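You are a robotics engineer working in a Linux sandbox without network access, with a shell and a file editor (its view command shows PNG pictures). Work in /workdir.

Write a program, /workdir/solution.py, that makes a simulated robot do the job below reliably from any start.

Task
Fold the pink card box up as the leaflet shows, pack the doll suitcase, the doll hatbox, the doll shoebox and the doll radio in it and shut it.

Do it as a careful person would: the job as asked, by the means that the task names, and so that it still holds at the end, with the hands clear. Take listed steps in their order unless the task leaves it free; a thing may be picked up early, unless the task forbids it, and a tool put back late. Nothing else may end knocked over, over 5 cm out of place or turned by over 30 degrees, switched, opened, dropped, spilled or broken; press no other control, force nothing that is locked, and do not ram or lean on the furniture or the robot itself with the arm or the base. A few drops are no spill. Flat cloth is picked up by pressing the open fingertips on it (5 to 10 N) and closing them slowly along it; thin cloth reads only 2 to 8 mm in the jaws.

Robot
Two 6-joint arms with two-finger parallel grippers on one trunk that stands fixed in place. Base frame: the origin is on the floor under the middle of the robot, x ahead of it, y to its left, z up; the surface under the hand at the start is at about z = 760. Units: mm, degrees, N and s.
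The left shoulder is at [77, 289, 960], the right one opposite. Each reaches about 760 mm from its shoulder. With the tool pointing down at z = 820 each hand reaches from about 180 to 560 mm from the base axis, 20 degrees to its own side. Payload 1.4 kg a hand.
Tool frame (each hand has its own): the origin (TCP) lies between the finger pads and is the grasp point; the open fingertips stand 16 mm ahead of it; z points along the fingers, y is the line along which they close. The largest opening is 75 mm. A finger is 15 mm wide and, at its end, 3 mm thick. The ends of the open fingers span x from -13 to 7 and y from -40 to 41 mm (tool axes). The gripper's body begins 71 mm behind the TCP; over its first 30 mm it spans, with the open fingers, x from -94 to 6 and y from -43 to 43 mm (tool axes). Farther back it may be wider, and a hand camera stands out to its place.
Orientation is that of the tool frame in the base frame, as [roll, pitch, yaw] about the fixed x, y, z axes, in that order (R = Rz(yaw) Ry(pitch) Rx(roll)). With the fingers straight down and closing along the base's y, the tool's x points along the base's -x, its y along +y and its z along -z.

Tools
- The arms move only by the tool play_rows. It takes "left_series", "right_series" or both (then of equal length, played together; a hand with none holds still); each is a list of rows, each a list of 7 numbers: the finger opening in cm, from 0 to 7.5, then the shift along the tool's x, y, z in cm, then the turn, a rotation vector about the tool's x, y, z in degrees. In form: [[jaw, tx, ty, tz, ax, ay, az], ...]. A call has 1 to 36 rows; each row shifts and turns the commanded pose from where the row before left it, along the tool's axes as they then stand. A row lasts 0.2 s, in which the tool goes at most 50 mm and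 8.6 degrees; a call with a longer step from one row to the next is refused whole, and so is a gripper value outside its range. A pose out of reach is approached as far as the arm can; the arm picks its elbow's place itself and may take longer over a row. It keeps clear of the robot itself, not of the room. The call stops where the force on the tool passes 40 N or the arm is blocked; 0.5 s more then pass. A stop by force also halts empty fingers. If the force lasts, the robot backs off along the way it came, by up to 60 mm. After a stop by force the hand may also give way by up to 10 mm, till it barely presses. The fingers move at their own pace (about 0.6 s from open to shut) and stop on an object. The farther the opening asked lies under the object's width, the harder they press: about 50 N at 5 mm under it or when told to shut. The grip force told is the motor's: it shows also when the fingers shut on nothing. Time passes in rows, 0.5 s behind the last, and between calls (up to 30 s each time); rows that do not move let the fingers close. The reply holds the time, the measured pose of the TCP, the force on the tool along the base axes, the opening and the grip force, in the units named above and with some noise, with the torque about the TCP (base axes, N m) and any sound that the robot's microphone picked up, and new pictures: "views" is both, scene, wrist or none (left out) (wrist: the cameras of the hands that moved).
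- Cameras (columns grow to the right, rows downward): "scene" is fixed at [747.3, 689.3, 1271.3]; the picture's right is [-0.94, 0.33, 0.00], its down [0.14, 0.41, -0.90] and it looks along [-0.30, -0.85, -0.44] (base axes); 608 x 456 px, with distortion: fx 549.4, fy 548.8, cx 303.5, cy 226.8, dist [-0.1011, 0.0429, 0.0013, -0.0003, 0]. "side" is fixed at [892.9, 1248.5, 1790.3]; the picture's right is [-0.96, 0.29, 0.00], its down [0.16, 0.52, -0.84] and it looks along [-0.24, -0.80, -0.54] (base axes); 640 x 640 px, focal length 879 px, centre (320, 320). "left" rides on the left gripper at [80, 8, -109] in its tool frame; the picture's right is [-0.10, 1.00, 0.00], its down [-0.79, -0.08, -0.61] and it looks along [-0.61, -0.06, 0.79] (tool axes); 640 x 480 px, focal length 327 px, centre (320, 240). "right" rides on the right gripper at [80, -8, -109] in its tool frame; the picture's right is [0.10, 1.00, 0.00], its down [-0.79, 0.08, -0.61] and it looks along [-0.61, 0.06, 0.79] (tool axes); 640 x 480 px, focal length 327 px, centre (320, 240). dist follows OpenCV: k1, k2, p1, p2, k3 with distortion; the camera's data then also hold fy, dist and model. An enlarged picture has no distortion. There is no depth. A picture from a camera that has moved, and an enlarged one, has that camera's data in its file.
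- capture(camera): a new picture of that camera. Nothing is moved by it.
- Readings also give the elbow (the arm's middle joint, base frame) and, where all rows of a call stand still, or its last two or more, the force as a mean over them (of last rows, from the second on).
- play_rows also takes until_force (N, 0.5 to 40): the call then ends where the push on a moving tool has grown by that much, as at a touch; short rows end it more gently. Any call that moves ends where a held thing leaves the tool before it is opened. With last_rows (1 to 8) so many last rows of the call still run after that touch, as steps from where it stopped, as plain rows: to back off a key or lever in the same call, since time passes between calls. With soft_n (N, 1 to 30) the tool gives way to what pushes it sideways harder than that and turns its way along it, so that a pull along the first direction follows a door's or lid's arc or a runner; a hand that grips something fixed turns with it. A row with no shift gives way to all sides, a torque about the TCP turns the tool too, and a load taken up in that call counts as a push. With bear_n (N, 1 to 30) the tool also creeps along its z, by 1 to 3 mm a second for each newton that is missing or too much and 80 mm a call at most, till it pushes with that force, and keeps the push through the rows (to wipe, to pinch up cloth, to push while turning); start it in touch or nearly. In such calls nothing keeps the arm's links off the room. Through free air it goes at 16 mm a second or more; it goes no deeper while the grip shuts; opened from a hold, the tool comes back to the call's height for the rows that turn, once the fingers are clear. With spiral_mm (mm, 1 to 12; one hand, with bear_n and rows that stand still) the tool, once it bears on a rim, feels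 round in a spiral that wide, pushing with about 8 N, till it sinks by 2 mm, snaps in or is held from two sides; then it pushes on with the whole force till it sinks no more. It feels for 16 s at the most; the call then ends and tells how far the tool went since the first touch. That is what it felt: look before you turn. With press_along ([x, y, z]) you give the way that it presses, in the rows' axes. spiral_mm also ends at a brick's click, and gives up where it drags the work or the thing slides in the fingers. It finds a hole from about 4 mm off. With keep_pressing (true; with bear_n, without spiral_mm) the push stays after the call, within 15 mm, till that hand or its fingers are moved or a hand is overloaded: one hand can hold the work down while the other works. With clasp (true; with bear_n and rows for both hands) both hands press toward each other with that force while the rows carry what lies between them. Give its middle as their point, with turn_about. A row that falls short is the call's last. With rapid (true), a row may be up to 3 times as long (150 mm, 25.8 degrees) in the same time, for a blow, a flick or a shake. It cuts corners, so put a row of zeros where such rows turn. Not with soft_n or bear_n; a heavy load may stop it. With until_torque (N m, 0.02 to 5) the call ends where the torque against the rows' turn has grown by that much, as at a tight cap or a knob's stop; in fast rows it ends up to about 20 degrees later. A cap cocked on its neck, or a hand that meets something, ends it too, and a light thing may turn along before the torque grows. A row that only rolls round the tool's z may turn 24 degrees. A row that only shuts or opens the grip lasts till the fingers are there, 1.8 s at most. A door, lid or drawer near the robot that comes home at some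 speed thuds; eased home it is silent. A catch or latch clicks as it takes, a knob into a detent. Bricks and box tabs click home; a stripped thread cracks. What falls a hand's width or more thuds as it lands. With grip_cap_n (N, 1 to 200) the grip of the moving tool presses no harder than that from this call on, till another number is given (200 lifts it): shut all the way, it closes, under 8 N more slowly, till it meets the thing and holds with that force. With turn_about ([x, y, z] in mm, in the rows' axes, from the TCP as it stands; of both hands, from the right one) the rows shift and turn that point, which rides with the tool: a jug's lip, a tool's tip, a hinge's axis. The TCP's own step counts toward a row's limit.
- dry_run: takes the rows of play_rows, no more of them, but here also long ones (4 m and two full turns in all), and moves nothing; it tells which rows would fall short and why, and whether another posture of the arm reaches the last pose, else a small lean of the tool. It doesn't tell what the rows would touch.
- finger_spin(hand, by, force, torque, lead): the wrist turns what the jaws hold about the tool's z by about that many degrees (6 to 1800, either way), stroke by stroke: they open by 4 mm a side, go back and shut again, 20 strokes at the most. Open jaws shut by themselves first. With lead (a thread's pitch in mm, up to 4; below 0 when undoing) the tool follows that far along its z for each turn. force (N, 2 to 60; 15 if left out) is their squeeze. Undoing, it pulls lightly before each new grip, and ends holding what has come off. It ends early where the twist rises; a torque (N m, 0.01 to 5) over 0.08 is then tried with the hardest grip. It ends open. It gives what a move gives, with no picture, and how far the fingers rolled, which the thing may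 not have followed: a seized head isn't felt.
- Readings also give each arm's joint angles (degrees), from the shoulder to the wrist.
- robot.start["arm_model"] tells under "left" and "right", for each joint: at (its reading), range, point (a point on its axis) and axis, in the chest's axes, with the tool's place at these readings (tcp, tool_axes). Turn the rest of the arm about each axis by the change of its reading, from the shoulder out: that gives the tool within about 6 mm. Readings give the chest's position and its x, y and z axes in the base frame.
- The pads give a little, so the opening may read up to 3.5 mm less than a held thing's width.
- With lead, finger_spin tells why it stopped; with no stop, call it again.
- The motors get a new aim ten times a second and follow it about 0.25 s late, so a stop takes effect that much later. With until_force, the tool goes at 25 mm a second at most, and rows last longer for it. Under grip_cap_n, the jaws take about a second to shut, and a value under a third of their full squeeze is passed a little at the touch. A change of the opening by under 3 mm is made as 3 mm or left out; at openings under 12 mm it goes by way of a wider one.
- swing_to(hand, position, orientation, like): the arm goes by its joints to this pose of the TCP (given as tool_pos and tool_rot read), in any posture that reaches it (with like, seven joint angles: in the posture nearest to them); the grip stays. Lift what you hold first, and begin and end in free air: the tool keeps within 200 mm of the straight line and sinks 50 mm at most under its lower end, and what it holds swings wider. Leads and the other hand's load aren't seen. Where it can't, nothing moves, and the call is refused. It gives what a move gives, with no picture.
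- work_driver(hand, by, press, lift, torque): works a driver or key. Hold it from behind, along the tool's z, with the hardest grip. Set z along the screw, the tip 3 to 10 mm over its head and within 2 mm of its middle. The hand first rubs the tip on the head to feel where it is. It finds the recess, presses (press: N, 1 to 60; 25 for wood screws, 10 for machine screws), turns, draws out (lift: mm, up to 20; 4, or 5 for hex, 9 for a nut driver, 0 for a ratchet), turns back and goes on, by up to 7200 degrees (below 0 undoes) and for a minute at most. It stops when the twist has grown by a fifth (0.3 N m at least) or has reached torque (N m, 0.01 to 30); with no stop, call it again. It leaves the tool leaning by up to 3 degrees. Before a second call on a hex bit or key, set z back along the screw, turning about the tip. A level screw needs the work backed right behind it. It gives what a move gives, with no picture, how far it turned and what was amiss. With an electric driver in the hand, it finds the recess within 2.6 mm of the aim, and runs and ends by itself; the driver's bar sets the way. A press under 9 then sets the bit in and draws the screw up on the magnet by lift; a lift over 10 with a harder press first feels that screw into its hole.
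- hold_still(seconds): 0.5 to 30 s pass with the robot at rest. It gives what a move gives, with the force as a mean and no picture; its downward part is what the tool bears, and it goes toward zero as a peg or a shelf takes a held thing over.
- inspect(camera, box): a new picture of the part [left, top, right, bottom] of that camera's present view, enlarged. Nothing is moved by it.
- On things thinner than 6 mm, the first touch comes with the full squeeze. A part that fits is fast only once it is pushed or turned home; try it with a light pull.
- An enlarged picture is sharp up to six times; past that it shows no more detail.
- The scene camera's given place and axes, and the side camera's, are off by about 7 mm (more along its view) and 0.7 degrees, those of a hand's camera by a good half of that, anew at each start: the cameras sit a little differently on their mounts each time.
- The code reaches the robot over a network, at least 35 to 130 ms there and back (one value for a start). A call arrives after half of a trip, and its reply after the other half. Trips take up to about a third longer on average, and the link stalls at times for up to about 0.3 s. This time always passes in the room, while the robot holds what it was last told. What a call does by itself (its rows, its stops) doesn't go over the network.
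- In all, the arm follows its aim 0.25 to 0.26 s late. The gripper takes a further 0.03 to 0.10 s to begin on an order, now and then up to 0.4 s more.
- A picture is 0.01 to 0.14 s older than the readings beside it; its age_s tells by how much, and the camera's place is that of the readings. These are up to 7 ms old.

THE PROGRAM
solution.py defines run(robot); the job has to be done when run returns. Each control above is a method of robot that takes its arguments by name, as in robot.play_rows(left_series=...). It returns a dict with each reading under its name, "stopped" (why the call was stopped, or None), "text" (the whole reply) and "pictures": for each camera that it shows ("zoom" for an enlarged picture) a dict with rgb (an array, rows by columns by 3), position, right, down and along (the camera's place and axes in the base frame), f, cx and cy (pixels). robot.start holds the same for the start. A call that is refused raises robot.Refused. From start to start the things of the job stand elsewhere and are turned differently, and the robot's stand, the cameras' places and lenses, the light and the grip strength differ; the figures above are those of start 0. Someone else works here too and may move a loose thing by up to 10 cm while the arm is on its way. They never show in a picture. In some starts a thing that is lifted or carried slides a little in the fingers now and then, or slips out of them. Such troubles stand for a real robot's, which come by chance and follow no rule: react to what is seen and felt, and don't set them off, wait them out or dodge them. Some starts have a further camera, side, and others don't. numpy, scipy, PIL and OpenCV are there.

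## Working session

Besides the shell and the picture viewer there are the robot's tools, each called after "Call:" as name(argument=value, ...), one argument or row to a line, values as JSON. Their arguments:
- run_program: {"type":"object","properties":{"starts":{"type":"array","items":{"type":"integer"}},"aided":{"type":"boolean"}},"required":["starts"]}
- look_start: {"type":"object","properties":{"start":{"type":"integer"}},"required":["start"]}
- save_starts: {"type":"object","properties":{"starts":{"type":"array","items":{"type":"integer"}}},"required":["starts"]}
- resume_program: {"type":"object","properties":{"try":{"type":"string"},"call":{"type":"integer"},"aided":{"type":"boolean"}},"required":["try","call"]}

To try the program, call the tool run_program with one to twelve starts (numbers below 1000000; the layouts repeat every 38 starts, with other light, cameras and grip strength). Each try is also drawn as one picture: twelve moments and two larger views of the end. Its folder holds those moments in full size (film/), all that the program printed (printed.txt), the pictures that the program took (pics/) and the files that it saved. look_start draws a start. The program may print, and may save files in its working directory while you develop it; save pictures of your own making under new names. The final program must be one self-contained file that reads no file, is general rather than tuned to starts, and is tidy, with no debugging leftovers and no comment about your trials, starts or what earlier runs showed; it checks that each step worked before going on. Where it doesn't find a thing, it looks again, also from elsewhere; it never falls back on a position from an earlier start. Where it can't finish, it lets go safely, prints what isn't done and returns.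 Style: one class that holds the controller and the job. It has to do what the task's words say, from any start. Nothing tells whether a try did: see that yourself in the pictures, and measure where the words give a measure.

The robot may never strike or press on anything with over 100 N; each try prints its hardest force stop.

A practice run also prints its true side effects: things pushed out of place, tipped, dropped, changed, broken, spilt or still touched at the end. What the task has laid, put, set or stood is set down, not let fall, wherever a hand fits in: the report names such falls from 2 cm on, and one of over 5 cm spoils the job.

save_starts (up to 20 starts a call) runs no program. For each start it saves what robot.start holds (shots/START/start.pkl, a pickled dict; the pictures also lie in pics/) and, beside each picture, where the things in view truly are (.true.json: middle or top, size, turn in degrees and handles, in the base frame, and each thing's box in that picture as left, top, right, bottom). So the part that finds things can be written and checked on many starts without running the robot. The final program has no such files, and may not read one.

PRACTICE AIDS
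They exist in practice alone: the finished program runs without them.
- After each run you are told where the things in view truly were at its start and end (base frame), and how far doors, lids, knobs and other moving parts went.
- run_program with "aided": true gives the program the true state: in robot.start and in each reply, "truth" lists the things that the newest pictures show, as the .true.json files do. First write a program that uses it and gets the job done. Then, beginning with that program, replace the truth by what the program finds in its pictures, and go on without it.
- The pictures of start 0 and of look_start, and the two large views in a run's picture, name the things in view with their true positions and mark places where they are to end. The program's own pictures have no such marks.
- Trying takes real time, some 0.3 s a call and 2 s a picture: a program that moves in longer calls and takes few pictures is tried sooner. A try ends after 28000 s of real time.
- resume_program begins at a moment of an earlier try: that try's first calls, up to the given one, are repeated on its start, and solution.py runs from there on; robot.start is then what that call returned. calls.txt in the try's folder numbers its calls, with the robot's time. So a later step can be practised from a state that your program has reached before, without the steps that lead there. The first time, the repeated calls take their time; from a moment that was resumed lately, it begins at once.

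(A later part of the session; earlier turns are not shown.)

```bash
cd /workdir/src; sed -n 563,951p c_job.py
```

```text
    def item_frame(self, name):
        """An item's axes and the middle of its foot, in the box frame."""
        (axes, origin), pose = self.box_frame(), self.items[name]
        return about(Z, pose[2] - self.x[2]), (np.r_[pose[:2], TABLE + pose[3]] - origin) @ axes

    def put(self, name, foot, yaw):
        """Takes it that an item stands at a pose of the box frame."""
        self.items[name] = np.r_[in_room(self.x[None, BOX], foot[None])[0, 0, :2], yaw + self.x[2], foot[2]]

    def packed(self, name):
        axes, foot = self.item_frame(name)
        points = (item_outline(name) @ axes.T + foot)[:, :2]
        return abs(np.clip(points, *STOWAGE) - points).max() < 5

    def picks(self, name, steepest, count=4000):
        """Moves in which a hand takes an item from where it lies. Their grips are tool poses in the item's frame, once
        the fingers have turned it square."""
        (axes, foot), size, moves = self.item_frame(name), ITEMS[name][0], []
        for yaw, width, length in ((0, size[1], size[0]), (90, size[0], size[1])):
            yaws = self.random.uniform(0, 360, count) if name == 'hatbox' else yaw + self.random.choice([0., 180.], count)
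            pitches = self.random.uniform(-steepest, steepest, count)
            rolls, skews = (self.random.uniform(-most, most, count) * self.random.random(count) for most in (11, max(steepest - 45, 0)))
            tools = about(Z, yaws) @ about(Y, pitches) @ about(X, rolls) @ DOWN
            heights = 3.5 + abs(sin(rolls)) * (width / 2 + 12) - apply(tools, foremost(tools, -Z))[:, 2]
            grips, turns = apply(tools, [1, 0, -9]) * [1, 1, 0] + np.outer(heights, Z), axes @ about(Z, skews)
            places = apply(turns[:, None], np.stack([grips + 35 * (Z - tools[..., 2]), grips], 1)) + foot
            moves.append(SimpleNamespace(
                places=places, axes=(turns @ tools)[:, None].repeat(2, 1), jaws=[min(width + 30, 75)] * 2, shapes=[self.shape()] * 2,
                merit=-.08 * abs(pitches) - .2 * abs(rolls) - .15 * abs(skews) - max(width - 50, 0) / 3, touch=(), skip=(name, 'low things'),
                grip=grips, tool=tools, skew=skews, width=width))
        return moves

    def lays(self, name, steepest, feet, yaws, merit, count=1500, **more):
        """Moves that set an item down at one of some poses of the box frame, in a grip that can take it up."""
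        moves = []
        for pick, hand in product(self.picks(name, steepest), SIDE):
            numbers, _, merits = self.options(hand, pick, 60)
            if len(numbers) and len(feet):
                which, pose = self.random.integers(len(numbers), size=count), self.random.integers(len(feet), size=count)
                grips, tools, turns = pick.grip[numbers[which]], pick.tool[numbers[which]], about(Z, yaws[pose])
                places = (apply(turns, grips) + feet[pose])[:, None] + [68 * Z, 0 * Z]
                moves.append(varied(pick, places=places, axes=(turns @ tools)[:, None], jaws=[pick.width + 12] * 2, hands=[hand],
                                    merit=merits[which] + merit[pose], grip=grips, tool=tools, skew=pick.skew[numbers[which]],
                                    foot=feet[pose], yaw=yaws[pose], wide=pick.jaws[0], item=name, **more))
        return moves

    def fetch_moves(self, name, count=3000):
        """Moves that bring an item from afar to a bare place on the table, where it can be taken from above."""
        axes, origin = self.box_frame()
        bare = (self.table > 35) & (self.room_gaps(GROUND + 25 * Z) > 12)
        places, far = GROUND[bare], AFAR[bare]
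        feet = (places - origin) @ axes
        room = np.linalg.norm(feet[:, None, :2] - card_points(self.shape())[::4, :2], axis=2).min(1)
        keep = self.random.choice(np.nonzero(room > 60)[0], count)
        merit = .1 * np.minimum(room, 90) - .04 * np.maximum(far - 520, 0) + .1 * np.minimum(self.table[cells(places[:, :2])], 60)
        return self.lays(name, 78, feet[keep], self.random.uniform(0, 360, count), merit[keep], anywhere=True)

    def pack_moves(self, name, count=6000):
        """Moves that set an item down in a free corner of the box."""
        feet = np.c_[self.random.uniform(*STOWAGE + [[15], [-15]], (count, 2)), np.full(count, 3.5)]
        yaws = 90 * self.random.integers(4, size=count) + self.random.normal(0, 12 if name != 'hatbox' else 45, count)
        points = item_outline(name) @ about(Z, -yaws) + feet[:, None]
        walls = np.minimum(points[..., :2] - STOWAGE[0], STOWAGE[1] - points[..., :2]).min(1)
        others = [self.item_gap(other, in_room(self.x[None, BOX], points)[0]).min(1) for other in self.items if other != name]
        others = np.min(others, 0)
        good = (walls.min(1) > 0) & (others > 7)
        merit = .3 * np.minimum(others, 14) - .2 * abs(walls - 5).sum(1)
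        return self.lays(name, 45, feet[good], yaws[good], merit[good]) or self.fetch_moves(name)

    def spot(self, name, hand):
        """Looks for an item near where it should be, and then everywhere."""
        views = [self.view(self.shoot(hand))]
        if not any(self.fit_item(name, views, self.items[name], reach) for reach in (45, 130)):
            self.seek(name)
            raise Moved(f'the {name} was not in its place')

    def seek(self, name):
        pictures = []
        for count in (2, 4, 6):
            pictures += self.survey(count)
            if self.find_items([name], pictures):
                return
        raise GivenUp(f"the {name} isn't to be seen")

    def carry(self, moves, _):
        """Takes an item up and sets it down elsewhere."""
        hand, move, q, _ = self.choose(moves)
        name, pose = move.item, self.items[move.item]

        def pick():
            axes, foot = self.item_frame(name)
            axes = axes @ about(Z, move.skew)
            return np.array([move.grip + 35 * (Z - move.tool[:, 2]), move.grip]) @ axes.T + foot, axes @ move.tool

        def holding():
            return abs(self.opening(hand) - move.width) < 9

        def set_down(places, axes):
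            self.follow(hand, places, axes, step=6)
            self.clamp(hand, move.jaws[1])
            self.follow(hand, places[0], step=8)

        self.unpin()
        places, axes = pick()
        self.bring({hand: (self.joints(hand, places[0], axes)[0], move.wide), OTHER[hand]: (PARK, 75)})
        for _ in range(2):
            self.spot(name, hand)
            if (abs(self.items[name] - pose)[:3] > [20, 20, 15]).any():
                raise Moved(f'the {name} has moved')
            places, axes = pick()
            self.follow(hand, places[0], axes, step=6)
        offset = self.lead(hand, [.35 * places[0] + .65 * places[1]], [0 * Z], TIP)
        self.lead(hand, places[1:], [0 * Z], TIP, offset=offset)
        if self.tool(hand)[0][2] < places[1, 2] + 6:
            self.clamp(hand, 0, 14)
        if not holding():
            self.clamp(hand, min(self.opening(hand) + 8, 75))
            self.follow(hand, places[0], step=8)
            self.spot(name, hand)
            raise Trouble(f'the fingers missed the {name}')
        try:
            self.follow(hand, [places[1] + 20 * Z, places[0]], step=7)
            self.bring({hand: (q[0], 0)}, margin=20)
            self.confirm()
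            set_down(move.places, move.axes)
        except Trouble:
            if holding():
                places, axes = pick()
                self.bring({hand: (self.joints(hand, places[0], axes)[0], 0)}, margin=20)
                set_down(places, axes)
            else:
                self.fallen.add(name)
                self.withdraw()
                self.seek(name)
            raise
        self.fallen.discard(name)
        self.put(name, move.foot, move.yaw)
        self.spot(name, hand)

    # ------------------------------------------------------------ making room

    def wall_grips(self, shapes):
        """Moves in which a hand takes the box by a wall that stands, and goes with it through these shapes."""
        return [self.grip(name, shapes, 65) for name in ('sideL', 'sideR', 'front') if self.angle(name) > 70]

    def within_reach(self, poses, moves, count=90):
        """For each hand and pose of the box, roughly how many variants of these moves it can do."""
        found = {hand: np.zeros(len(poses)) for hand in SIDE}
        for move in moves:
            keep, axes = self.random.permutation(len(move.merit))[:8 * count], np.broadcast_to(move.axes, move.places.shape + (3,))
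            keys = np.unique(np.linspace(1, len(move.jaws) - 1, 4).round().astype(int))
            for k in keys:
                balls = hand_balls(round(move.jaws[k]))
                centres = move.places[keep, k, None] + balls[:, :3] @ np.swapaxes(axes[keep, k], 1, 2)
                gaps = self.card_gaps(centres, balls[:, 3] + LOOSE[:len(balls)], move.shapes[k], move.skip)
                keep = keep[np.min([gap + 4.5 * (name in move.touch) for name, gap in gaps.items()], 0) > 1.5]
            places, axes = move.places[keep[:count]], axes[keep[:count]]
            for hand in getattr(move, 'hands', SIDE):
                pose, number = np.indices((len(poses), len(places))).reshape(2, -1)
                for k in keys:
                    turns = about(Z, poses[:, 2])[pose]
                    place, tool = apply(turns, places[number, k]) + np.c_[poses[pose, :2], 0 * pose + TABLE], turns @ axes[number, k]
                    good = inverse(hand, place, tool)[1] > 9
                    for *centre, radius in BULK:
                        good[good] = self.field[cells(place[good] + tool[good] @ centre)] > radius
                    pose, number = pose[good], number[good]
                found[hand] += np.bincount(pose, np.exp(.25 * move.merit[keep[number]]), len(poses))
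        return found

    def chances(self, poses, moves):
        """For each pose of the box, a rough chance that the arms can do one of these moves."""
        def chance(*moves, count=90):
            return {hand: found / (found + 1.5) for hand, found in self.within_reach(poses, moves, count).items()}

        def with_help(move):
            helps = [chance(*self.holds(move), count=50)] + [chance(move.sequel) for _ in range(hasattr(move, 'sequel'))]
            both = [able * np.prod([other[OTHER[hand]] for other in helps], 0) for hand, able in chance(move).items()]
            return np.max(both, 0) * self.card_clear(poses, move)

        if not moves or hasattr(moves[0], 'anywhere'):
            return np.ones(len(poses))
        return np.max([with_help(move) for move in moves] if hasattr(moves[0], 'region') else list(chance(*moves).values()), 0)

    def tilt(self):
        """With its front wall up, the box is slid on its front edge, so that the lid clears low things."""
        return 7 * (self.angle('front') > 70)

    def ways(self):
        """A lattice of poses of the box, what it costs to slide it to each, and each one's room."""
        points, lifted = card_points(self.shape()), card_points(tilted(self.shape(), self.tilt()))
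        middle = (points.max(0) + points.min(0)) / 2 * [1, 1, 0]
        steps = np.stack(np.meshgrid(np.arange(-16, 17) * 18., np.arange(-16, 17) * 18., np.arange(36) * 10., indexing='ij'), -1)
        poses = (self.x[BOX] + steps).reshape(-1, 3)
        poses[:, :2] += (about(Z, self.x[2]) @ middle - about(Z, poses[:, 2]) @ middle)[:, :2]
        origin = np.ravel_multi_index((16, 16, 0), steps.shape[:3])
        room, near = np.full(len(poses), -1.), np.arange(len(poses))
        hits = (self.room_gaps(in_room(self.x[None, BOX], lifted)) == 0).sum()
        for every in (23, 5, 1):
            near = near[(self.field[cells(in_room(poses[near], lifted[::every]))] == 0).sum(1) <= hits]
        gaps = self.room_gaps(in_room(poses[near], lifted))
        near, gaps = near[(gaps == 0).sum(1) <= hits], gaps[(gaps == 0).sum(1) <= hits]
        feet = in_room(poses[near], np.c_[PANELS['base'][3] * .8, np.zeros(4)])
        room[near] = np.minimum(gaps.min(1) - (gaps == 0).sum(1), self.table[cells(feet[..., :2])].min(1))
        grips = sum(self.within_reach(poses[near], self.wall_grips([]), 40).values())
        toll = np.full(len(poses), np.inf)
        toll[near] = (np.maximum(22 - room[near], 0) / 5) ** 3 + 12 / (grips + .01)
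        toll, cost = toll.reshape(steps.shape[:3]), np.full(steps.shape[:3], np.inf)
        cost.flat[origin], strides = 0, np.linalg.norm(np.indices((3, 3, 3)) - 1, axis=0)
        for _ in range(45):
            cost = np.minimum(cost, ndimage.grey_erosion(cost, structure=-strides, mode='wrap') + toll)
        return poses, cost

    def make_room(self, groups):
        """Slides the box to a pose in which a step of the first group can be done, and as many later steps as may be."""
        self.unpin()
        poses, cost = self.ways()
        near = np.nonzero((cost.ravel() < 900) & (cost.ravel() > 0))[0]
        points = in_room(poses[near], card_points(self.shape()))
        room = np.minimum(self.room_gaps(points).min(1), self.table[cells(points[..., :2])].min(1) + 15)
        merit, chance, job = np.minimum(room, 30) / 15 - cost.flat[near] / 60, np.minimum(room / 8, 1), self.supposing()
        for group in groups:
            keep = np.argsort(-merit - 6 * chance)[:1200]
            near, merit, chance = near[keep], merit[keep], chance[keep]
            if chance.max(initial=0) < .05:
                break
            for rank, row in enumerate(-np.sort([-job.chances(poses[near], step.moves(job)) for step in group], 0)):
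                chance = chance * row
                merit = merit + chance + (np.log(chance + 1e-9) if group is groups[0] and rank == 0 else 0)
            job = job.supposing(**{name: angle for step in group for name, angle in step.after.items()})
        best = 0, None
        for _ in range(min(10, len(near))):
            node = near[merit.argmax()]
            best = max(best, (self.supposing(poses[node]).steps_in_reach(groups), node), key=lambda pair: pair[0])
            if best[0] >= min(sum(map(len, groups)), (chance > .3).sum() * 99 + len(groups[0])):
                break
            merit -= 3 * np.exp(-(((poses[near] - poses[node]) / [40, 40, 15]) ** 2).sum(1))
        if not best[0]:
            raise Trouble('the box has no place where the arms reach it')
        self.slide(poses[self.way_back(cost, best[1])])

    def steps_in_reach(self, groups):
        """How many steps can be done in a row where the box stands."""
        job, count = self, 0
        for group in groups:
            able = [job.can(step) for step in group]
            count += sum(able)
            if not all(able):
                break
            job = job.supposing(**{name: angle for step in group for name, angle in step.after.items()})
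        return count

    def can(self, step):
        try:
            return bool(self.choose(step.moves(self)))
        except OutOfReach:
            return False

    @staticmethod
    def way_back(cost, node):
        """The lattice's poses on the cheapest way to one of them."""
        way, moves = [node], np.indices((3, 3, 3)).reshape(3, -1) - 1
        while cost.flat[way[0]] > 0:
            around = np.ravel_multi_index(np.array(np.unravel_index(way[0], cost.shape))[:, None] + moves, cost.shape, mode='wrap')
            way.insert(0, around[np.where(around == way[0], np.inf, cost.flat[around] + np.linalg.norm(moves, axis=0)).argmin()])
        return way[1:]

    def shift_box(self, pose):
        """Takes it that the box has come to a pose, with the items in it."""
        frames = {name: self.item_frame(name) for name in self.items if self.packed(name)}
        self.x[BOX] = pose
        for name, (axes, foot) in frames.items():
            self.put(name, foot, atan2(axes[1, 0], axes[0, 0]))

    def slide(self, poses):
        """Slides the box through poses on the table, as far as one grip goes at a time."""
        while len(poses):
            (axes, origin), frames = self.box_frame(), self.shape()
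            steps = [(np.eye(3), 0 * Z)] + [(axes.T @ new, (place - origin) @ axes) for new, place in map(self.box_frame, poses)]

            def grips(count):
                shapes = [(step, tilted(frames, self.tilt())) for step in steps[:count + 1]] + [(steps[count], frames)]
                return self.wall_grips([(swing @ turns, shifts @ swing.T + shift) for (swing, shift), (turns, shifts) in shapes])

            reached = [np.cumprod(self.joints(hand, move.places[:500], move.axes[:500])[1] > 9, 1).sum(1) - 3
                       for move in grips(len(poses)) for hand in SIDE]
            for count in range(np.clip(np.sort(np.ravel(reached))[-15], 1, len(poses)), 0, -1):
                try:
                    hand, move = self.arrange(grips(count))
                    break
                except OutOfReach:
                    continue
            else:
                raise Trouble('no hand can slide the box on')
            self.take(hand, move)
            self.follow(hand, move.places[2:], move.axes[2:], step=8)
            self.shift_box(poses[count - 1])
            poses = poses[count:]
            self.let_go(hand)
            self.doubt(BOX, [8, 8, 3])
            self.look()

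    # ------------------------------------------------------------ the job

    def steps(self):
        """The job, in groups of steps. The steps of a group may be taken in any order, unless one needs another."""
        def task(name, done, moves, action, needs=None, **after):
            return SimpleNamespace(name=name, done=done, moves=moves, action=action, needs=needs, after=after, tries=0, passed=False)

        def fold(name, least, rest, moves, action, title='', **more):
            def done():
                step.passed = self.angle(name) >= (.75 * least if step.passed else least)
                return step.passed

            step = task(name + title, done, lambda job: moves(job, step.tries), action, name + ' ajar' if not title else None, **{name: rest}, **more)
            return step

        def ajar(name):
            return fold(name, 4.5, 10, lambda job, tries: job.ajar_moves(name, tries), self.set_ajar, ' ajar')

        def pack(name):
            return task(name, lambda: self.packed(name) and name not in self.fallen, lambda job: job.pack_moves(name), self.carry)

        sides = [fold(name, 76, 90, lambda job, _, name=name: [job.edge_stroke(name, 176, 32)], self.fold_flat) for name in ('sideL', 'sideR')]
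        ears = [fold(name, 78, 90, lambda job, _, name=name: [job.ear_move(name)], self.fold_ear) for name in ('rearL', 'rearR', 'earL', 'earR')]
        roll = task('front wall', lambda: self.clicks > 1 and self.angle('front') > 75, lambda job: [job.tab_move() if job.angle('front') > 80 else job.roll_move()],
                    self.roll_front, 'front ajar', front=90, top=81, inner=99)
        wings = [fold(name, 86, 95, lambda job, _, name=name: [job.edge_stroke(name, 176, 15, 8)], self.fold_flat) for name in ('wingL', 'wingR')]
        flap = fold('flap', 42, 55, lambda job, tries: [job.edge_stroke('flap', 108 + 8 * tries)], self.fold_flat)
        back = fold('back', 14, 28, lambda job, _: job.back_moves(), self.break_back)
        lid = fold('lid', 84, 90, lambda job, _: [job.lid_move()], self.shut_lid)
        return [sides + [ajar('sideL'), ajar('sideR')], ears, [ajar('front'), roll],
                wings + [flap, ajar('wingL'), ajar('wingR'), ajar('flap')], [back], [pack(name) for name in ITEMS], [lid]]

    def advance(self, groups):
        """Takes a step of the first group, or moves the box so that one can be taken."""
        for step in 3 * sorted(groups[0], key=lambda step: step.tries):
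            if step.tries == 5:
                raise GivenUp(f'the {step.name} did not come right')
            with suppress(OutOfReach):
                self.trace('STEP', step.name)
                step.action(step.moves(self), step.tries)
                step.tries += 1
                if step.done():
                    self.failed = {hand: [] for hand in SIDE}
                return
        self.make_room(groups)

    def withdraw(self):
        """Lets go and lifts the hands off the work."""
        hold, self.hold = self.hold, None
        for hand in sorted(SIDE, key=lambda hand: bool(hold) and hand == hold.hand):
            if self.tool(hand)[0][2] < 90 or self.clearance(hand, self.reading(hand), self.opening(hand), skip=('arm',)) < 3:
                with suppress(Stopped):
                    self.follow(hand, self.stay(hand))
                    place, axes = self.tool(hand)
                    if self.opening(hand) > 2:
                        self.clamp(hand, min(self.opening(hand) + 18, 75))
                    self.follow(hand, [place + 12 * (Z - axes[:, 2]), place + 60 * Z - 25 * axes[:, 2]], step=7)

    def work(self):
        """Takes the steps until all are done. One that has come undone is taken again."""
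        def to_do():
            left = [[step for step in group if not step.done()] for group in groups]
            names = [step.name for group in left for step in group]
            return [part for group in left for later in (False, True) if (part := [step for step in group if (step.needs in names) == later])]

        groups, troubles = [], 0
        try:
            self.look_around()
            groups = self.steps()
            for _ in range(90):
                if not to_do() or troubles > 8:
                    break
                try:
                    self.advance(to_do())
                except Trouble as trouble:
                    print(trouble)
                    troubles += not isinstance(trouble, Moved)
                    self.withdraw()
                    self.look()
        except (GivenUp, Trouble) as trouble:
            print(trouble)
            self.withdraw()
        with suppress(Trouble):
            self.unpin()
            self.bring({hand: (PARK, 75) for hand in SIDE})
        left = [step.name for group in to_do() for step in group] if groups else ['everything']
        print('not done: ' + ', '.join(left) if left else 'the box is folded, packed and shut')
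```

```bash
cd /workdir/src; sed -n 1,20p a_geom.py; sed -n 70,86p a_geom.py; sed -n 186,370p a_geom.py; cat d_dev.py
```

```text
"""Folds the pink card box, packs the four doll things in it and shuts it.

Lengths are in mm, angles in degrees. The box frame has its origin on the table under the middle of the
box's bottom, x to the box's right, y toward its lid and z up.
"""
import re
from contextlib import suppress
from copy import copy
from functools import lru_cache, reduce
from itertools import permutations, product
from types import SimpleNamespace

import cv2
import numpy as np
from scipy import ndimage
from scipy.spatial.transform import Rotation

TABLE = 760.0
X, Y, Z = np.eye(3)



# ---------------------------------------------------------------- the arms

SIDE = {'left': 1, 'right': -1}
OTHER = {'left': 'right', 'right': 'left'}
LIMITS = np.array([[-148, 173], [-88, 118], [2, 175], [-88, 88], [2, 178], [-118, 118.]])
FLANGE = np.array([[0, 0, 1], [0, 1, 0], [-1, 0, 0.]])
DOWN = np.diag([-1., 1, -1])
UPPER, FORE, WRIST, HAND = 264.0, 252.24, 74.0, np.array([44, 0, 166.3])
FORE_BEND, TIP = 13.76, np.array([.75, 0, 15.5])
STIFFNESS = np.array([80, 80, 80, 10, 10, 10.])  # N m for a radian
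GIVE = 195  # how far the tool may be sent beyond what it touches before the arm counts as blocked
MOUNT = {hand: (np.array([[-.0976 * s, .9952, 0], [-.787, -.0772 * s, -.6122], [-.6093, -.0597 * s, .7907]]).T,
                np.array([80, 7.8 * s, -109.4])) for hand, s in SIDE.items()}


    outline = np.c_[np.interp(share, range(6), x), 0 * share, np.interp(share, range(6), z)]
    placed = outline @ np.swapaxes(axes, -1, -2)
    near = placed[..., 2] <= placed[..., 2].min(-1, keepdims=True) + depth
    return outline[np.where(near, placed @ direction, -np.inf).argmax(-1)]


# The largest parts of a hand, for rough checks: [x, y, z, radius].
BULK = np.array([[-44, 0, -90, 55], [90, 0, -117, 37], [-44, 0, -170, 50], [-40, 0, -35, 20]])
# How far each ball of an arm may be off when the fingertips are where they should be.
LOOSE = np.r_[np.clip(.06 * (15.5 - hand_balls(0)[:, 2]), 0, 8), [8] * 13]


# ---------------------------------------------------------------- the box

def box_panels():
    """name: parent, a point on the crease, its direction, the outline (anticlockwise), its cut edges."""
    def mirror(outline):
        return [(-x, y) for x, y in outline][::-1]

    def both(half):
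        return half + mirror(half)

    panels = {
        'base': (None, (0, 0), (1, 0), both([(96.5, -71.5), (96.5, 71.5)]), []),
        'front': ('base', (0, -71.5), (-1, 0), both([(98, -119.5), (98, -71.5)]), [0, 2]),
        'top': ('front', (0, -119.5), (-1, 0), both([(93.5, -126.4), (93.5, -119.5)]), []),
        'inner': ('top', (0, -126.4), (-1, 0), both([(90.4, -172.9), (93.5, -126.4)]), [0, 2]),
        'back': ('base', (0, 71.5), (1, 0), both([(96.3, 71.5), (96.3, 119.5)]), [0, 2]),
        'lid': ('back', (0, 119.5), (1, 0), both([(92, 119.5), (92, 253.2)]), []),
        'flap': ('lid', (0, 253.2), (1, 0), both([(87, 253.2), (75.3, 293.5)]), [0, 1, 2])}
    for tag, s in (('R', 1), ('L', -1)):
        for name, parent, point, axis, outline, cuts in (
                ('side', 'base', (96.5, 0), (0, -1), [(96.5, -68.3), (144.6, -68.3), (144.6, 68.3), (96.5, 68.3)], [1]),
                ('ear', 'side' + tag, (0, -68.3), (-1, 0),
                 [(99.6, -68.3), (99.6, -128.3), (132.8, -128.3), (142.9, -108), (142.9, -68.3)], [0, 1, 2, 3]),
                ('rear', 'side' + tag, (0, 68.3), (1, 0),
                 [(99.6, 68.3), (142.9, 68.3), (142.9, 104), (132.8, 124), (99.6, 124)], [1, 2, 3, 4]),
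                ('wing', 'lid', (92, 0), (0, -1),
                 [(92, 125), (99, 126), (107, 131), (115.5, 141), (124, 153), (132, 170), (132, 231.4), (92, 247)],
                 [1, 2, 3, 4, 5, 6])):
            if s < 0:
                outline, cuts = mirror(outline), [(len(outline) - 2 - i) % len(outline) for i in cuts]
            panels[name + tag] = (parent, (s * point[0], point[1]), (axis[0], s * axis[1]), outline, cuts)
    return {name: (parent, np.array([*point, 1.5]), np.array([*axis, 0.]), np.array(outline, float), cuts)
            for name, (parent, point, axis, outline, cuts) in panels.items()}


PANELS = box_panels()
NAMES = list(PANELS)
NUMBER = {name: k for k, name in enumerate(NAMES)}
TORQUE = 190.0  # N mm that it takes to fold a long crease
REL = 35
MIDDLE = ((-60, -55), (60, 55))
# A panel's width, the stretch of its edge where it is pushed, and where the box is then held down.
STROKES = {'sideL': (48.1, (-40, 40), MIDDLE), 'sideR': (48.1, (-40, 40), MIDDLE), 'flap': (40.3, (-40, 40), ((-45, 135), (45, 190))),
           'wingL': (40, (182, 220), ((-25, 150), (70, 225))), 'wingR': (40, (182, 220), ((-70, 150), (25, 225)))}
# Where a wall that stands is gripped: between two points of the flat blank, and the way in from its edge.
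GRIPS = {'sideL': ([(-130, -35, 1.5), (-130, 48, 1.5)], X), 'sideR': ([(130, -35, 1.5), (130, 48, 1.5)], -X),
         'wingL': ([(-117, 168, 1.5), (-117, 205, 1.5)], X), 'wingR': ([(117, 168, 1.5), (117, 205, 1.5)], -X),
         'front': ([(-70, -113, 4), (70, -113, 4)], Y)}
# Where a panel is held down, and by which walls the rest of the blank is then tipped up.
TIPPING = {'front': (((-22, -92), (22, -83)), ('sideL', 'sideR')),
           'sideL': (((-116, -30), (-107, 30)), ('sideR',)), 'sideR': (((107, -30), (116, 30)), ('sideL',)),
           'wingL': (((-109, 182), (-102, 212)), ('sideR', 'wingR')), 'wingR': (((102, 182), (109, 212)), ('sideL', 'wingL')),
           'flap': (((-25, 263), (25, 270)), ('sideL', 'sideR', 'wingL', 'wingR'))}


def carriers(name):
    """The panels whose creases move this one."""
    return [name] + carriers(PANELS[name][0]) if PANELS[name][0] else []


CARRIED = np.array([[other in carriers(name) for other in NAMES] for name in NAMES])


def panel_frames(angles):
    """Turn and shift that take each panel from the flat blank to its place in the box frame."""
    turns = turn(np.array([panel[2] for panel in PANELS.values()]) * np.asarray(angles)[:, None])
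    axes, shifts = [np.eye(3)], [np.zeros(3)]
    for k, (parent, point, *_) in list(enumerate(PANELS.values()))[1:]:
        axes.append(axes[NUMBER[parent]] @ turns[k])
        shifts.append(axes[NUMBER[parent]] @ (point - turns[k] @ point) + shifts[NUMBER[parent]])
    return np.array(axes), np.array(shifts)


def edge_samples(step=4):
    """Rows [panel, x, y, outward x, outward y] along the blank's cut edges."""
    rows = []
    for k, (name, (_, _, _, outline, cuts)) in enumerate(PANELS.items()):
        edges = [(outline[i], outline[(i + 1) % len(outline)]) for i in cuts]
        if name == 'base':
            for x0, x1 in ((34.5, 71.1), (-71.1, -34.5)):
                edges += [((x0, -62.8), (x1, -62.8)), ((x1, -67.5), (x0, -67.5))]
        if name == 'inner':
            edges += [((x0, y), (x1, y)) for x0, x1, y in ((-90.4, -71, -172.9), (-68, -38, -175.7), (-35, 35, -172.9),
                                                           (38, 68, -175.7), (71, 90.4, -172.9))]
        for a, b in np.array(edges, float).reshape(-1, 2, 2):
            count, along = max(1, int(np.linalg.norm(b - a) / step)), unit(b - a)
            rows += [[k, *(a + (b - a) * (i + .5) / count), along[1], -along[0]] for i in range(count)]
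    return np.array(rows)


EDGES = edge_samples()


def outside(name, flat):
    """How far points of the flat blank lie outside a panel's outline (below zero: inside)."""
    outline = PANELS[name][3]
    along = unit(np.roll(outline, -1, 0) - outline)
    normals = np.c_[along[:, 1], -along[:, 0]]
    return (flat[..., :2] @ normals.T - (outline * normals).sum(1)).max(-1)


def card_samples(step=18):
    """Rows [panel, x, y] spread over the blank."""
    rows = []
    for k, (name, (*_, outline, _)) in enumerate(PANELS.items()):
        lines = [np.linspace(low, high, int((high - low) / step) + 2) for low, high in zip(outline.min(0), outline.max(0))]
        grid = np.array(list(product(*lines)))
        rows += [[k, *point] for point in (*grid[outside(name, grid) < .1], *outline)]
    return np.unique(rows, axis=0)


CARD = card_samples()


def card_points(frames):
    k = CARD[:, 0].astype(int)
    return apply(frames[0][k], np.c_[CARD[:, 1:], 0 * k + 1.5]) + frames[1][k]


def tilted(frames, angle):
    """The panels' frames when the box rides on its front edge."""
    swing, edge = about(X, angle), -73 * Y
    return swing @ frames[0], (frames[1] - edge) @ swing.T + edge


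def panel_gap(frames, name, points):
    """Distance of points of the box frame from a panel."""
    k = NUMBER[name]
    flat = (points - frames[1][k]) @ frames[0][k]
    beside, above = outside(name, flat), abs(flat[..., 2] - 1.5) - 1.5
    return np.hypot(np.maximum(beside, 0), np.maximum(above, 0)) + np.minimum(np.maximum(beside, above), 0)


def card_between(frames, eye, points, own, upto=.995):
    """Whether the ray from the eye to each point meets a panel other than its own."""
    met = np.zeros(len(points), bool)
    for k, name in enumerate(NAMES):
        start = (eye - frames[1][k]) @ frames[0][k]
        ray = (points - eye) @ frames[0][k]
        share = (1.5 - start[2]) / np.where(abs(ray[:, 2]) < 1e-9, 1e-9, ray[:, 2])
        met |= (outside(name, start + share[:, None] * ray) < 0) & (share > 0) & (share < upto) & (own != k)
    return met


# ---------------------------------------------------------------- the things to pack

# name: size and hue
ITEMS = {'suitcase': ((60, 42, 18), 180), 'hatbox': ((44, 44, 18), 275), 'shoebox': ((50, 30, 18), 48), 'radio': ((52, 30, 17), 0)}
STOWAGE = np.array([[-84, -54], [84, 62]])  # the part of the box's bottom that its wings and flap leave free


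def item_outline(name):
    """Points around an item's foot and top, from the middle of its foot."""
    angles = np.arange(0, 360, 15)
    ring = np.c_[cos(angles), sin(angles)]
    ring = ring if name == 'hatbox' else ring / abs(ring).max(1, keepdims=True)
    return np.array([[*point, z] for point in ring / 2 for z in (0, 1)]) * ITEMS[name][0]


def item_points(name, pose):
    """An item's outline in the base frame. Its pose is x, y, yaw and the height of its foot over the table."""
    return in_room(pose[None], item_outline(name))[0] + pose[3] * Z


# ---------------------------------------------------------------- the room

CELL, CORNER, CELLS = 5, np.array([0, -800, TABLE]), np.array([220, 290, 80])
GROUND = np.stack(np.meshgrid(*map(np.arange, CELLS[:2]), 0, indexing='ij'), -1)[:, :, 0] * CELL + CORNER
LEVELS = (0, 12, 25, 45, 70, 100, 140, 190, 250, 330)
BEAM, MAST = np.array([[-120, -435, 792], [178, 435, 862]]), 45
AFAR = np.min([np.linalg.norm(GROUND - arm_foot(hand), axis=-1) for hand in SIDE], 0)  # from the nearer arm's foot




import pickle, time, os, inspect, traceback
np.set_printoptions(precision=1, suppress=True, linewidth=220)
TRUE = {'front': 'front wall', 'top': 'wall top', 'inner': 'inner wall', 'back': 'back wall', 'lid': 'lid', 'flap': 'lid flap',
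        'sideR': 'right side', 'sideL': 'left side', 'earR': 'right front ear', 'earL': 'left front ear',
        'rearR': 'right back ear', 'rearL': 'left back ear', 'wingR': 'right lid wing', 'wingL': 'left lid wing'}
T0 = time.time()


def slim(p):
    return {k: (cv2.imencode('.png', v)[1] if k == 'rgb' else v) for k, v in p.items() if k != 'image'}


class Spy:
    def __init__(self, robot, job):
        self.robot, self.job, self.start, self.Refused = robot, job, robot.start, robot.Refused

    def __getattr__(self, name):
        def call(**k):
            r = getattr(self.robot, name)(**k); j = self.job
            j.calls += 1
            if name != 'dry_run': j.take_truth(r)
            if name == 'play_rows':
                ex = [l for l in r['text'].split('\n') if l and not l.startswith(('t:', 'left_', 'right_', 'chest', 'stops so far')) and 'joints allow' not in l]
                if ex: j.say('   !!', j.calls, [e[:130] for e in ex], loud=False)
            return r
        return call


class Dev(BoxJob):
    cheat, record, quiet = True, True, True

    def __init__(self, robot):
        self.tr, self.calls, self.looks, self.shown = {}, 0, 0, {}
        super().__init__(Spy(robot, self))
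        self.take_truth(robot.start)

    def say(self, *a, loud=False):
        with open('log.txt', 'a') as f: print(*a, file=f)
        if loud or not self.quiet: print(*a)

    def trace(self, *a):
        self.say('     ', *a)

    def take_truth(self, reply):
        self.fresh = {t['name'].replace('pink card box', '').strip(): t for t in reply.get('truth', [])}
        self.tr.update(self.fresh)

    def ta(self):
        out = []
        for n, m in TRUE.items():
            if m in self.tr and abs(self.tr[m]['now'] - self.shown.get(n, 0)) > .9:
                self.shown[n] = self.tr[m]['now']; out.append(f"{n}={self.shown[n]:.0f}")
        if '' in self.tr and abs(self.tb() - self.shown.get('box', 0)).max() > 1.5:
            self.shown['box'] = self.tb(); out.append(f'box {self.tb()}')
        return ' '.join(out)

    def tb(self):
        t = self.tr['']; return np.array([*t['centre'][:2], t['yaw']])

    def true_angles(self):
        return np.array([self.tr[TRUE[n]]['now'] if TRUE.get(n) in self.tr else self.angle(n) for n in NAMES])

    def status(self, hand, tag='', tip=(0, 0, 15)):
        p, R = self.tool(hand); g, G = self.tool(hand, self.goal[hand])
        F = self.box_frame()[0].T @ np.array(self.reply[hand + '_contact_force'])
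        self.say(f'{self.calls:3d} {tag} tip', p + R @ tip, 'err', p + R @ tip - g - G @ tip, 'F', F, 'w', self.opening(hand), self.ta(), f"t={self.reply['t']:.0f}/{time.time() - T0:.0f}")

    def follow(self, hand, places, axes=None, jaws=None, forces=0., tip=(0, 0, 15), step=4):
        who = inspect.stack()[1].function
        try: super().follow(hand, places, axes, jaws, forces, tip, step)
        finally: self.status(hand, hand[0] + ' ' + who, tip)

    def choose(self, moves, busy=None):
        t = time.time(); r = super().choose(moves, busy); h, m, q, hold = r
        if inspect.stack()[1].function != 'can':
            self.say('   chose', h, 'q', q[1], f'lean {acos(-m.axes[1][2, 2]):.0f}', 'at', m.places[1], 'hold', hold and (hold.places[1], round(acos(-hold.axes[1][2, 2]))), f'{time.time() - t:.0f}s')
        return r

    def update(self, pictures, names):
        self.looks += 1
        if self.record:
            pickle.dump(dict(x=self.x, P=self.P, names=names, pics=[slim(p) for p in pictures], true=self.true_angles(), tb=self.tb() if '' in self.tr else None, white=self.white,
                             who=[f.function for f in inspect.stack()[2:4]], calls=self.calls), open(f'look{self.looks:03d}.pkl', 'wb'))
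        if not self.cheat:
            return super().update(pictures, names)
        if not hasattr(self, 'tb0'): self.tb0 = self.x[BOX] - self.tb()
        off = (self.x[BOX] - self.tb() - self.tb0 + 180) % 360 - 180
        if abs(off).max() > 4: self.x[BOX] -= off
        self.x[CREASES] = self.true_angles(); self.forget(CREASES, .5); self.doubt(BOX, [1, 1, .4])
        for p in pictures: self.study(p)
        self.say(f'   look {self.looks} box off', (self.x[BOX] - self.tb() - self.tb0 + 180) % 360 - 180, self.ta())
        self.x[CREASES] = self.true_angles()

    def fit_item(self, name, views, pose, reach=45):
        ok = super().fit_item(name, views, pose, reach); t = self.tr.get('doll ' + name)
        if t and name in self.items and self.table is not None:
            self.say('   item', name, ok, self.items[name], 'off', self.items[name][:2] - t['centre'][:2], round((self.items[name][2] - t['yaw'] + 90) % 180 - 90), 'z', t['centre'][2], 'tilt', t.get('tilt'))
            if self.record and len(views) == 1: pickle.dump(dict(x=self.x, P=self.P, pics=[slim(views[0].picture)], white=self.white, name=name, pose=pose, t=t, items=self.items), open(f'spot{self.calls:03d}.pkl', 'wb'))
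        return ok

    def settle(self, poses, pictures):
        if self.record: pickle.dump(dict(x=self.x, P=self.P, poses=poses, pics=[slim(p) for p in pictures], white=self.white, tb=self.tb() if '' in self.tr else None), open('survey.pkl', 'wb'))
        super().settle(poses, pictures)
        if '' in self.tr: self.say('   settled off', (self.x[BOX] - self.tb() + 180) % 360 - 180)

    def slide(self, poses):
        self.say('   slide from', self.x[BOX], 'to', poses[-1], 'in', len(poses)); super().slide(poses)

    def advance(self, groups):
        self.save(f'at{self.calls:03d}.pkl')
        self.say(f'ADVANCE call {self.calls}', [s.name for s in groups[0]])
        try: super().advance(groups)
        except Trouble as e: self.say('TROUBLE', e); raise

    def save(self, name):
        if not self.record: return
        keep = {k: getattr(self, k) for k in ('x', 'P', 'aim', 'goal', 'jaw', 'items', 'calls', 'tr', 'force', 'hold', 'tb0', 'white', 'clicks', 'looks', 'fallen') if hasattr(self, k)}
        pickle.dump(keep, open(name, 'wb'))
        if not os.path.exists('room.pkl'):
            pickle.dump(dict(field=np.float16(self.field), table=self.table, fixed={n: slim(p) | dict(rgb=p['rgb']) for n, p in self.fixed.items()}), open('room.pkl', 'wb'))

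    def load(self, folder, call):
        self.__dict__.update(pickle.load(open(f'{folder}/at{call:03d}.pkl', 'rb'))); self.__dict__.update(pickle.load(open(f'{folder}/room.pkl', 'rb')))
        self.field = np.float32(self.field); self.take_truth(self.reply); self.look_around = lambda: None

    def go(self):
        try: self.work()
        except Exception: print(traceback.format_exc()[-900:])
        print(f"t={self.reply['t']:.0f} real {time.time() - T0:.0f} cpu {time.process_time():.0f}")
```

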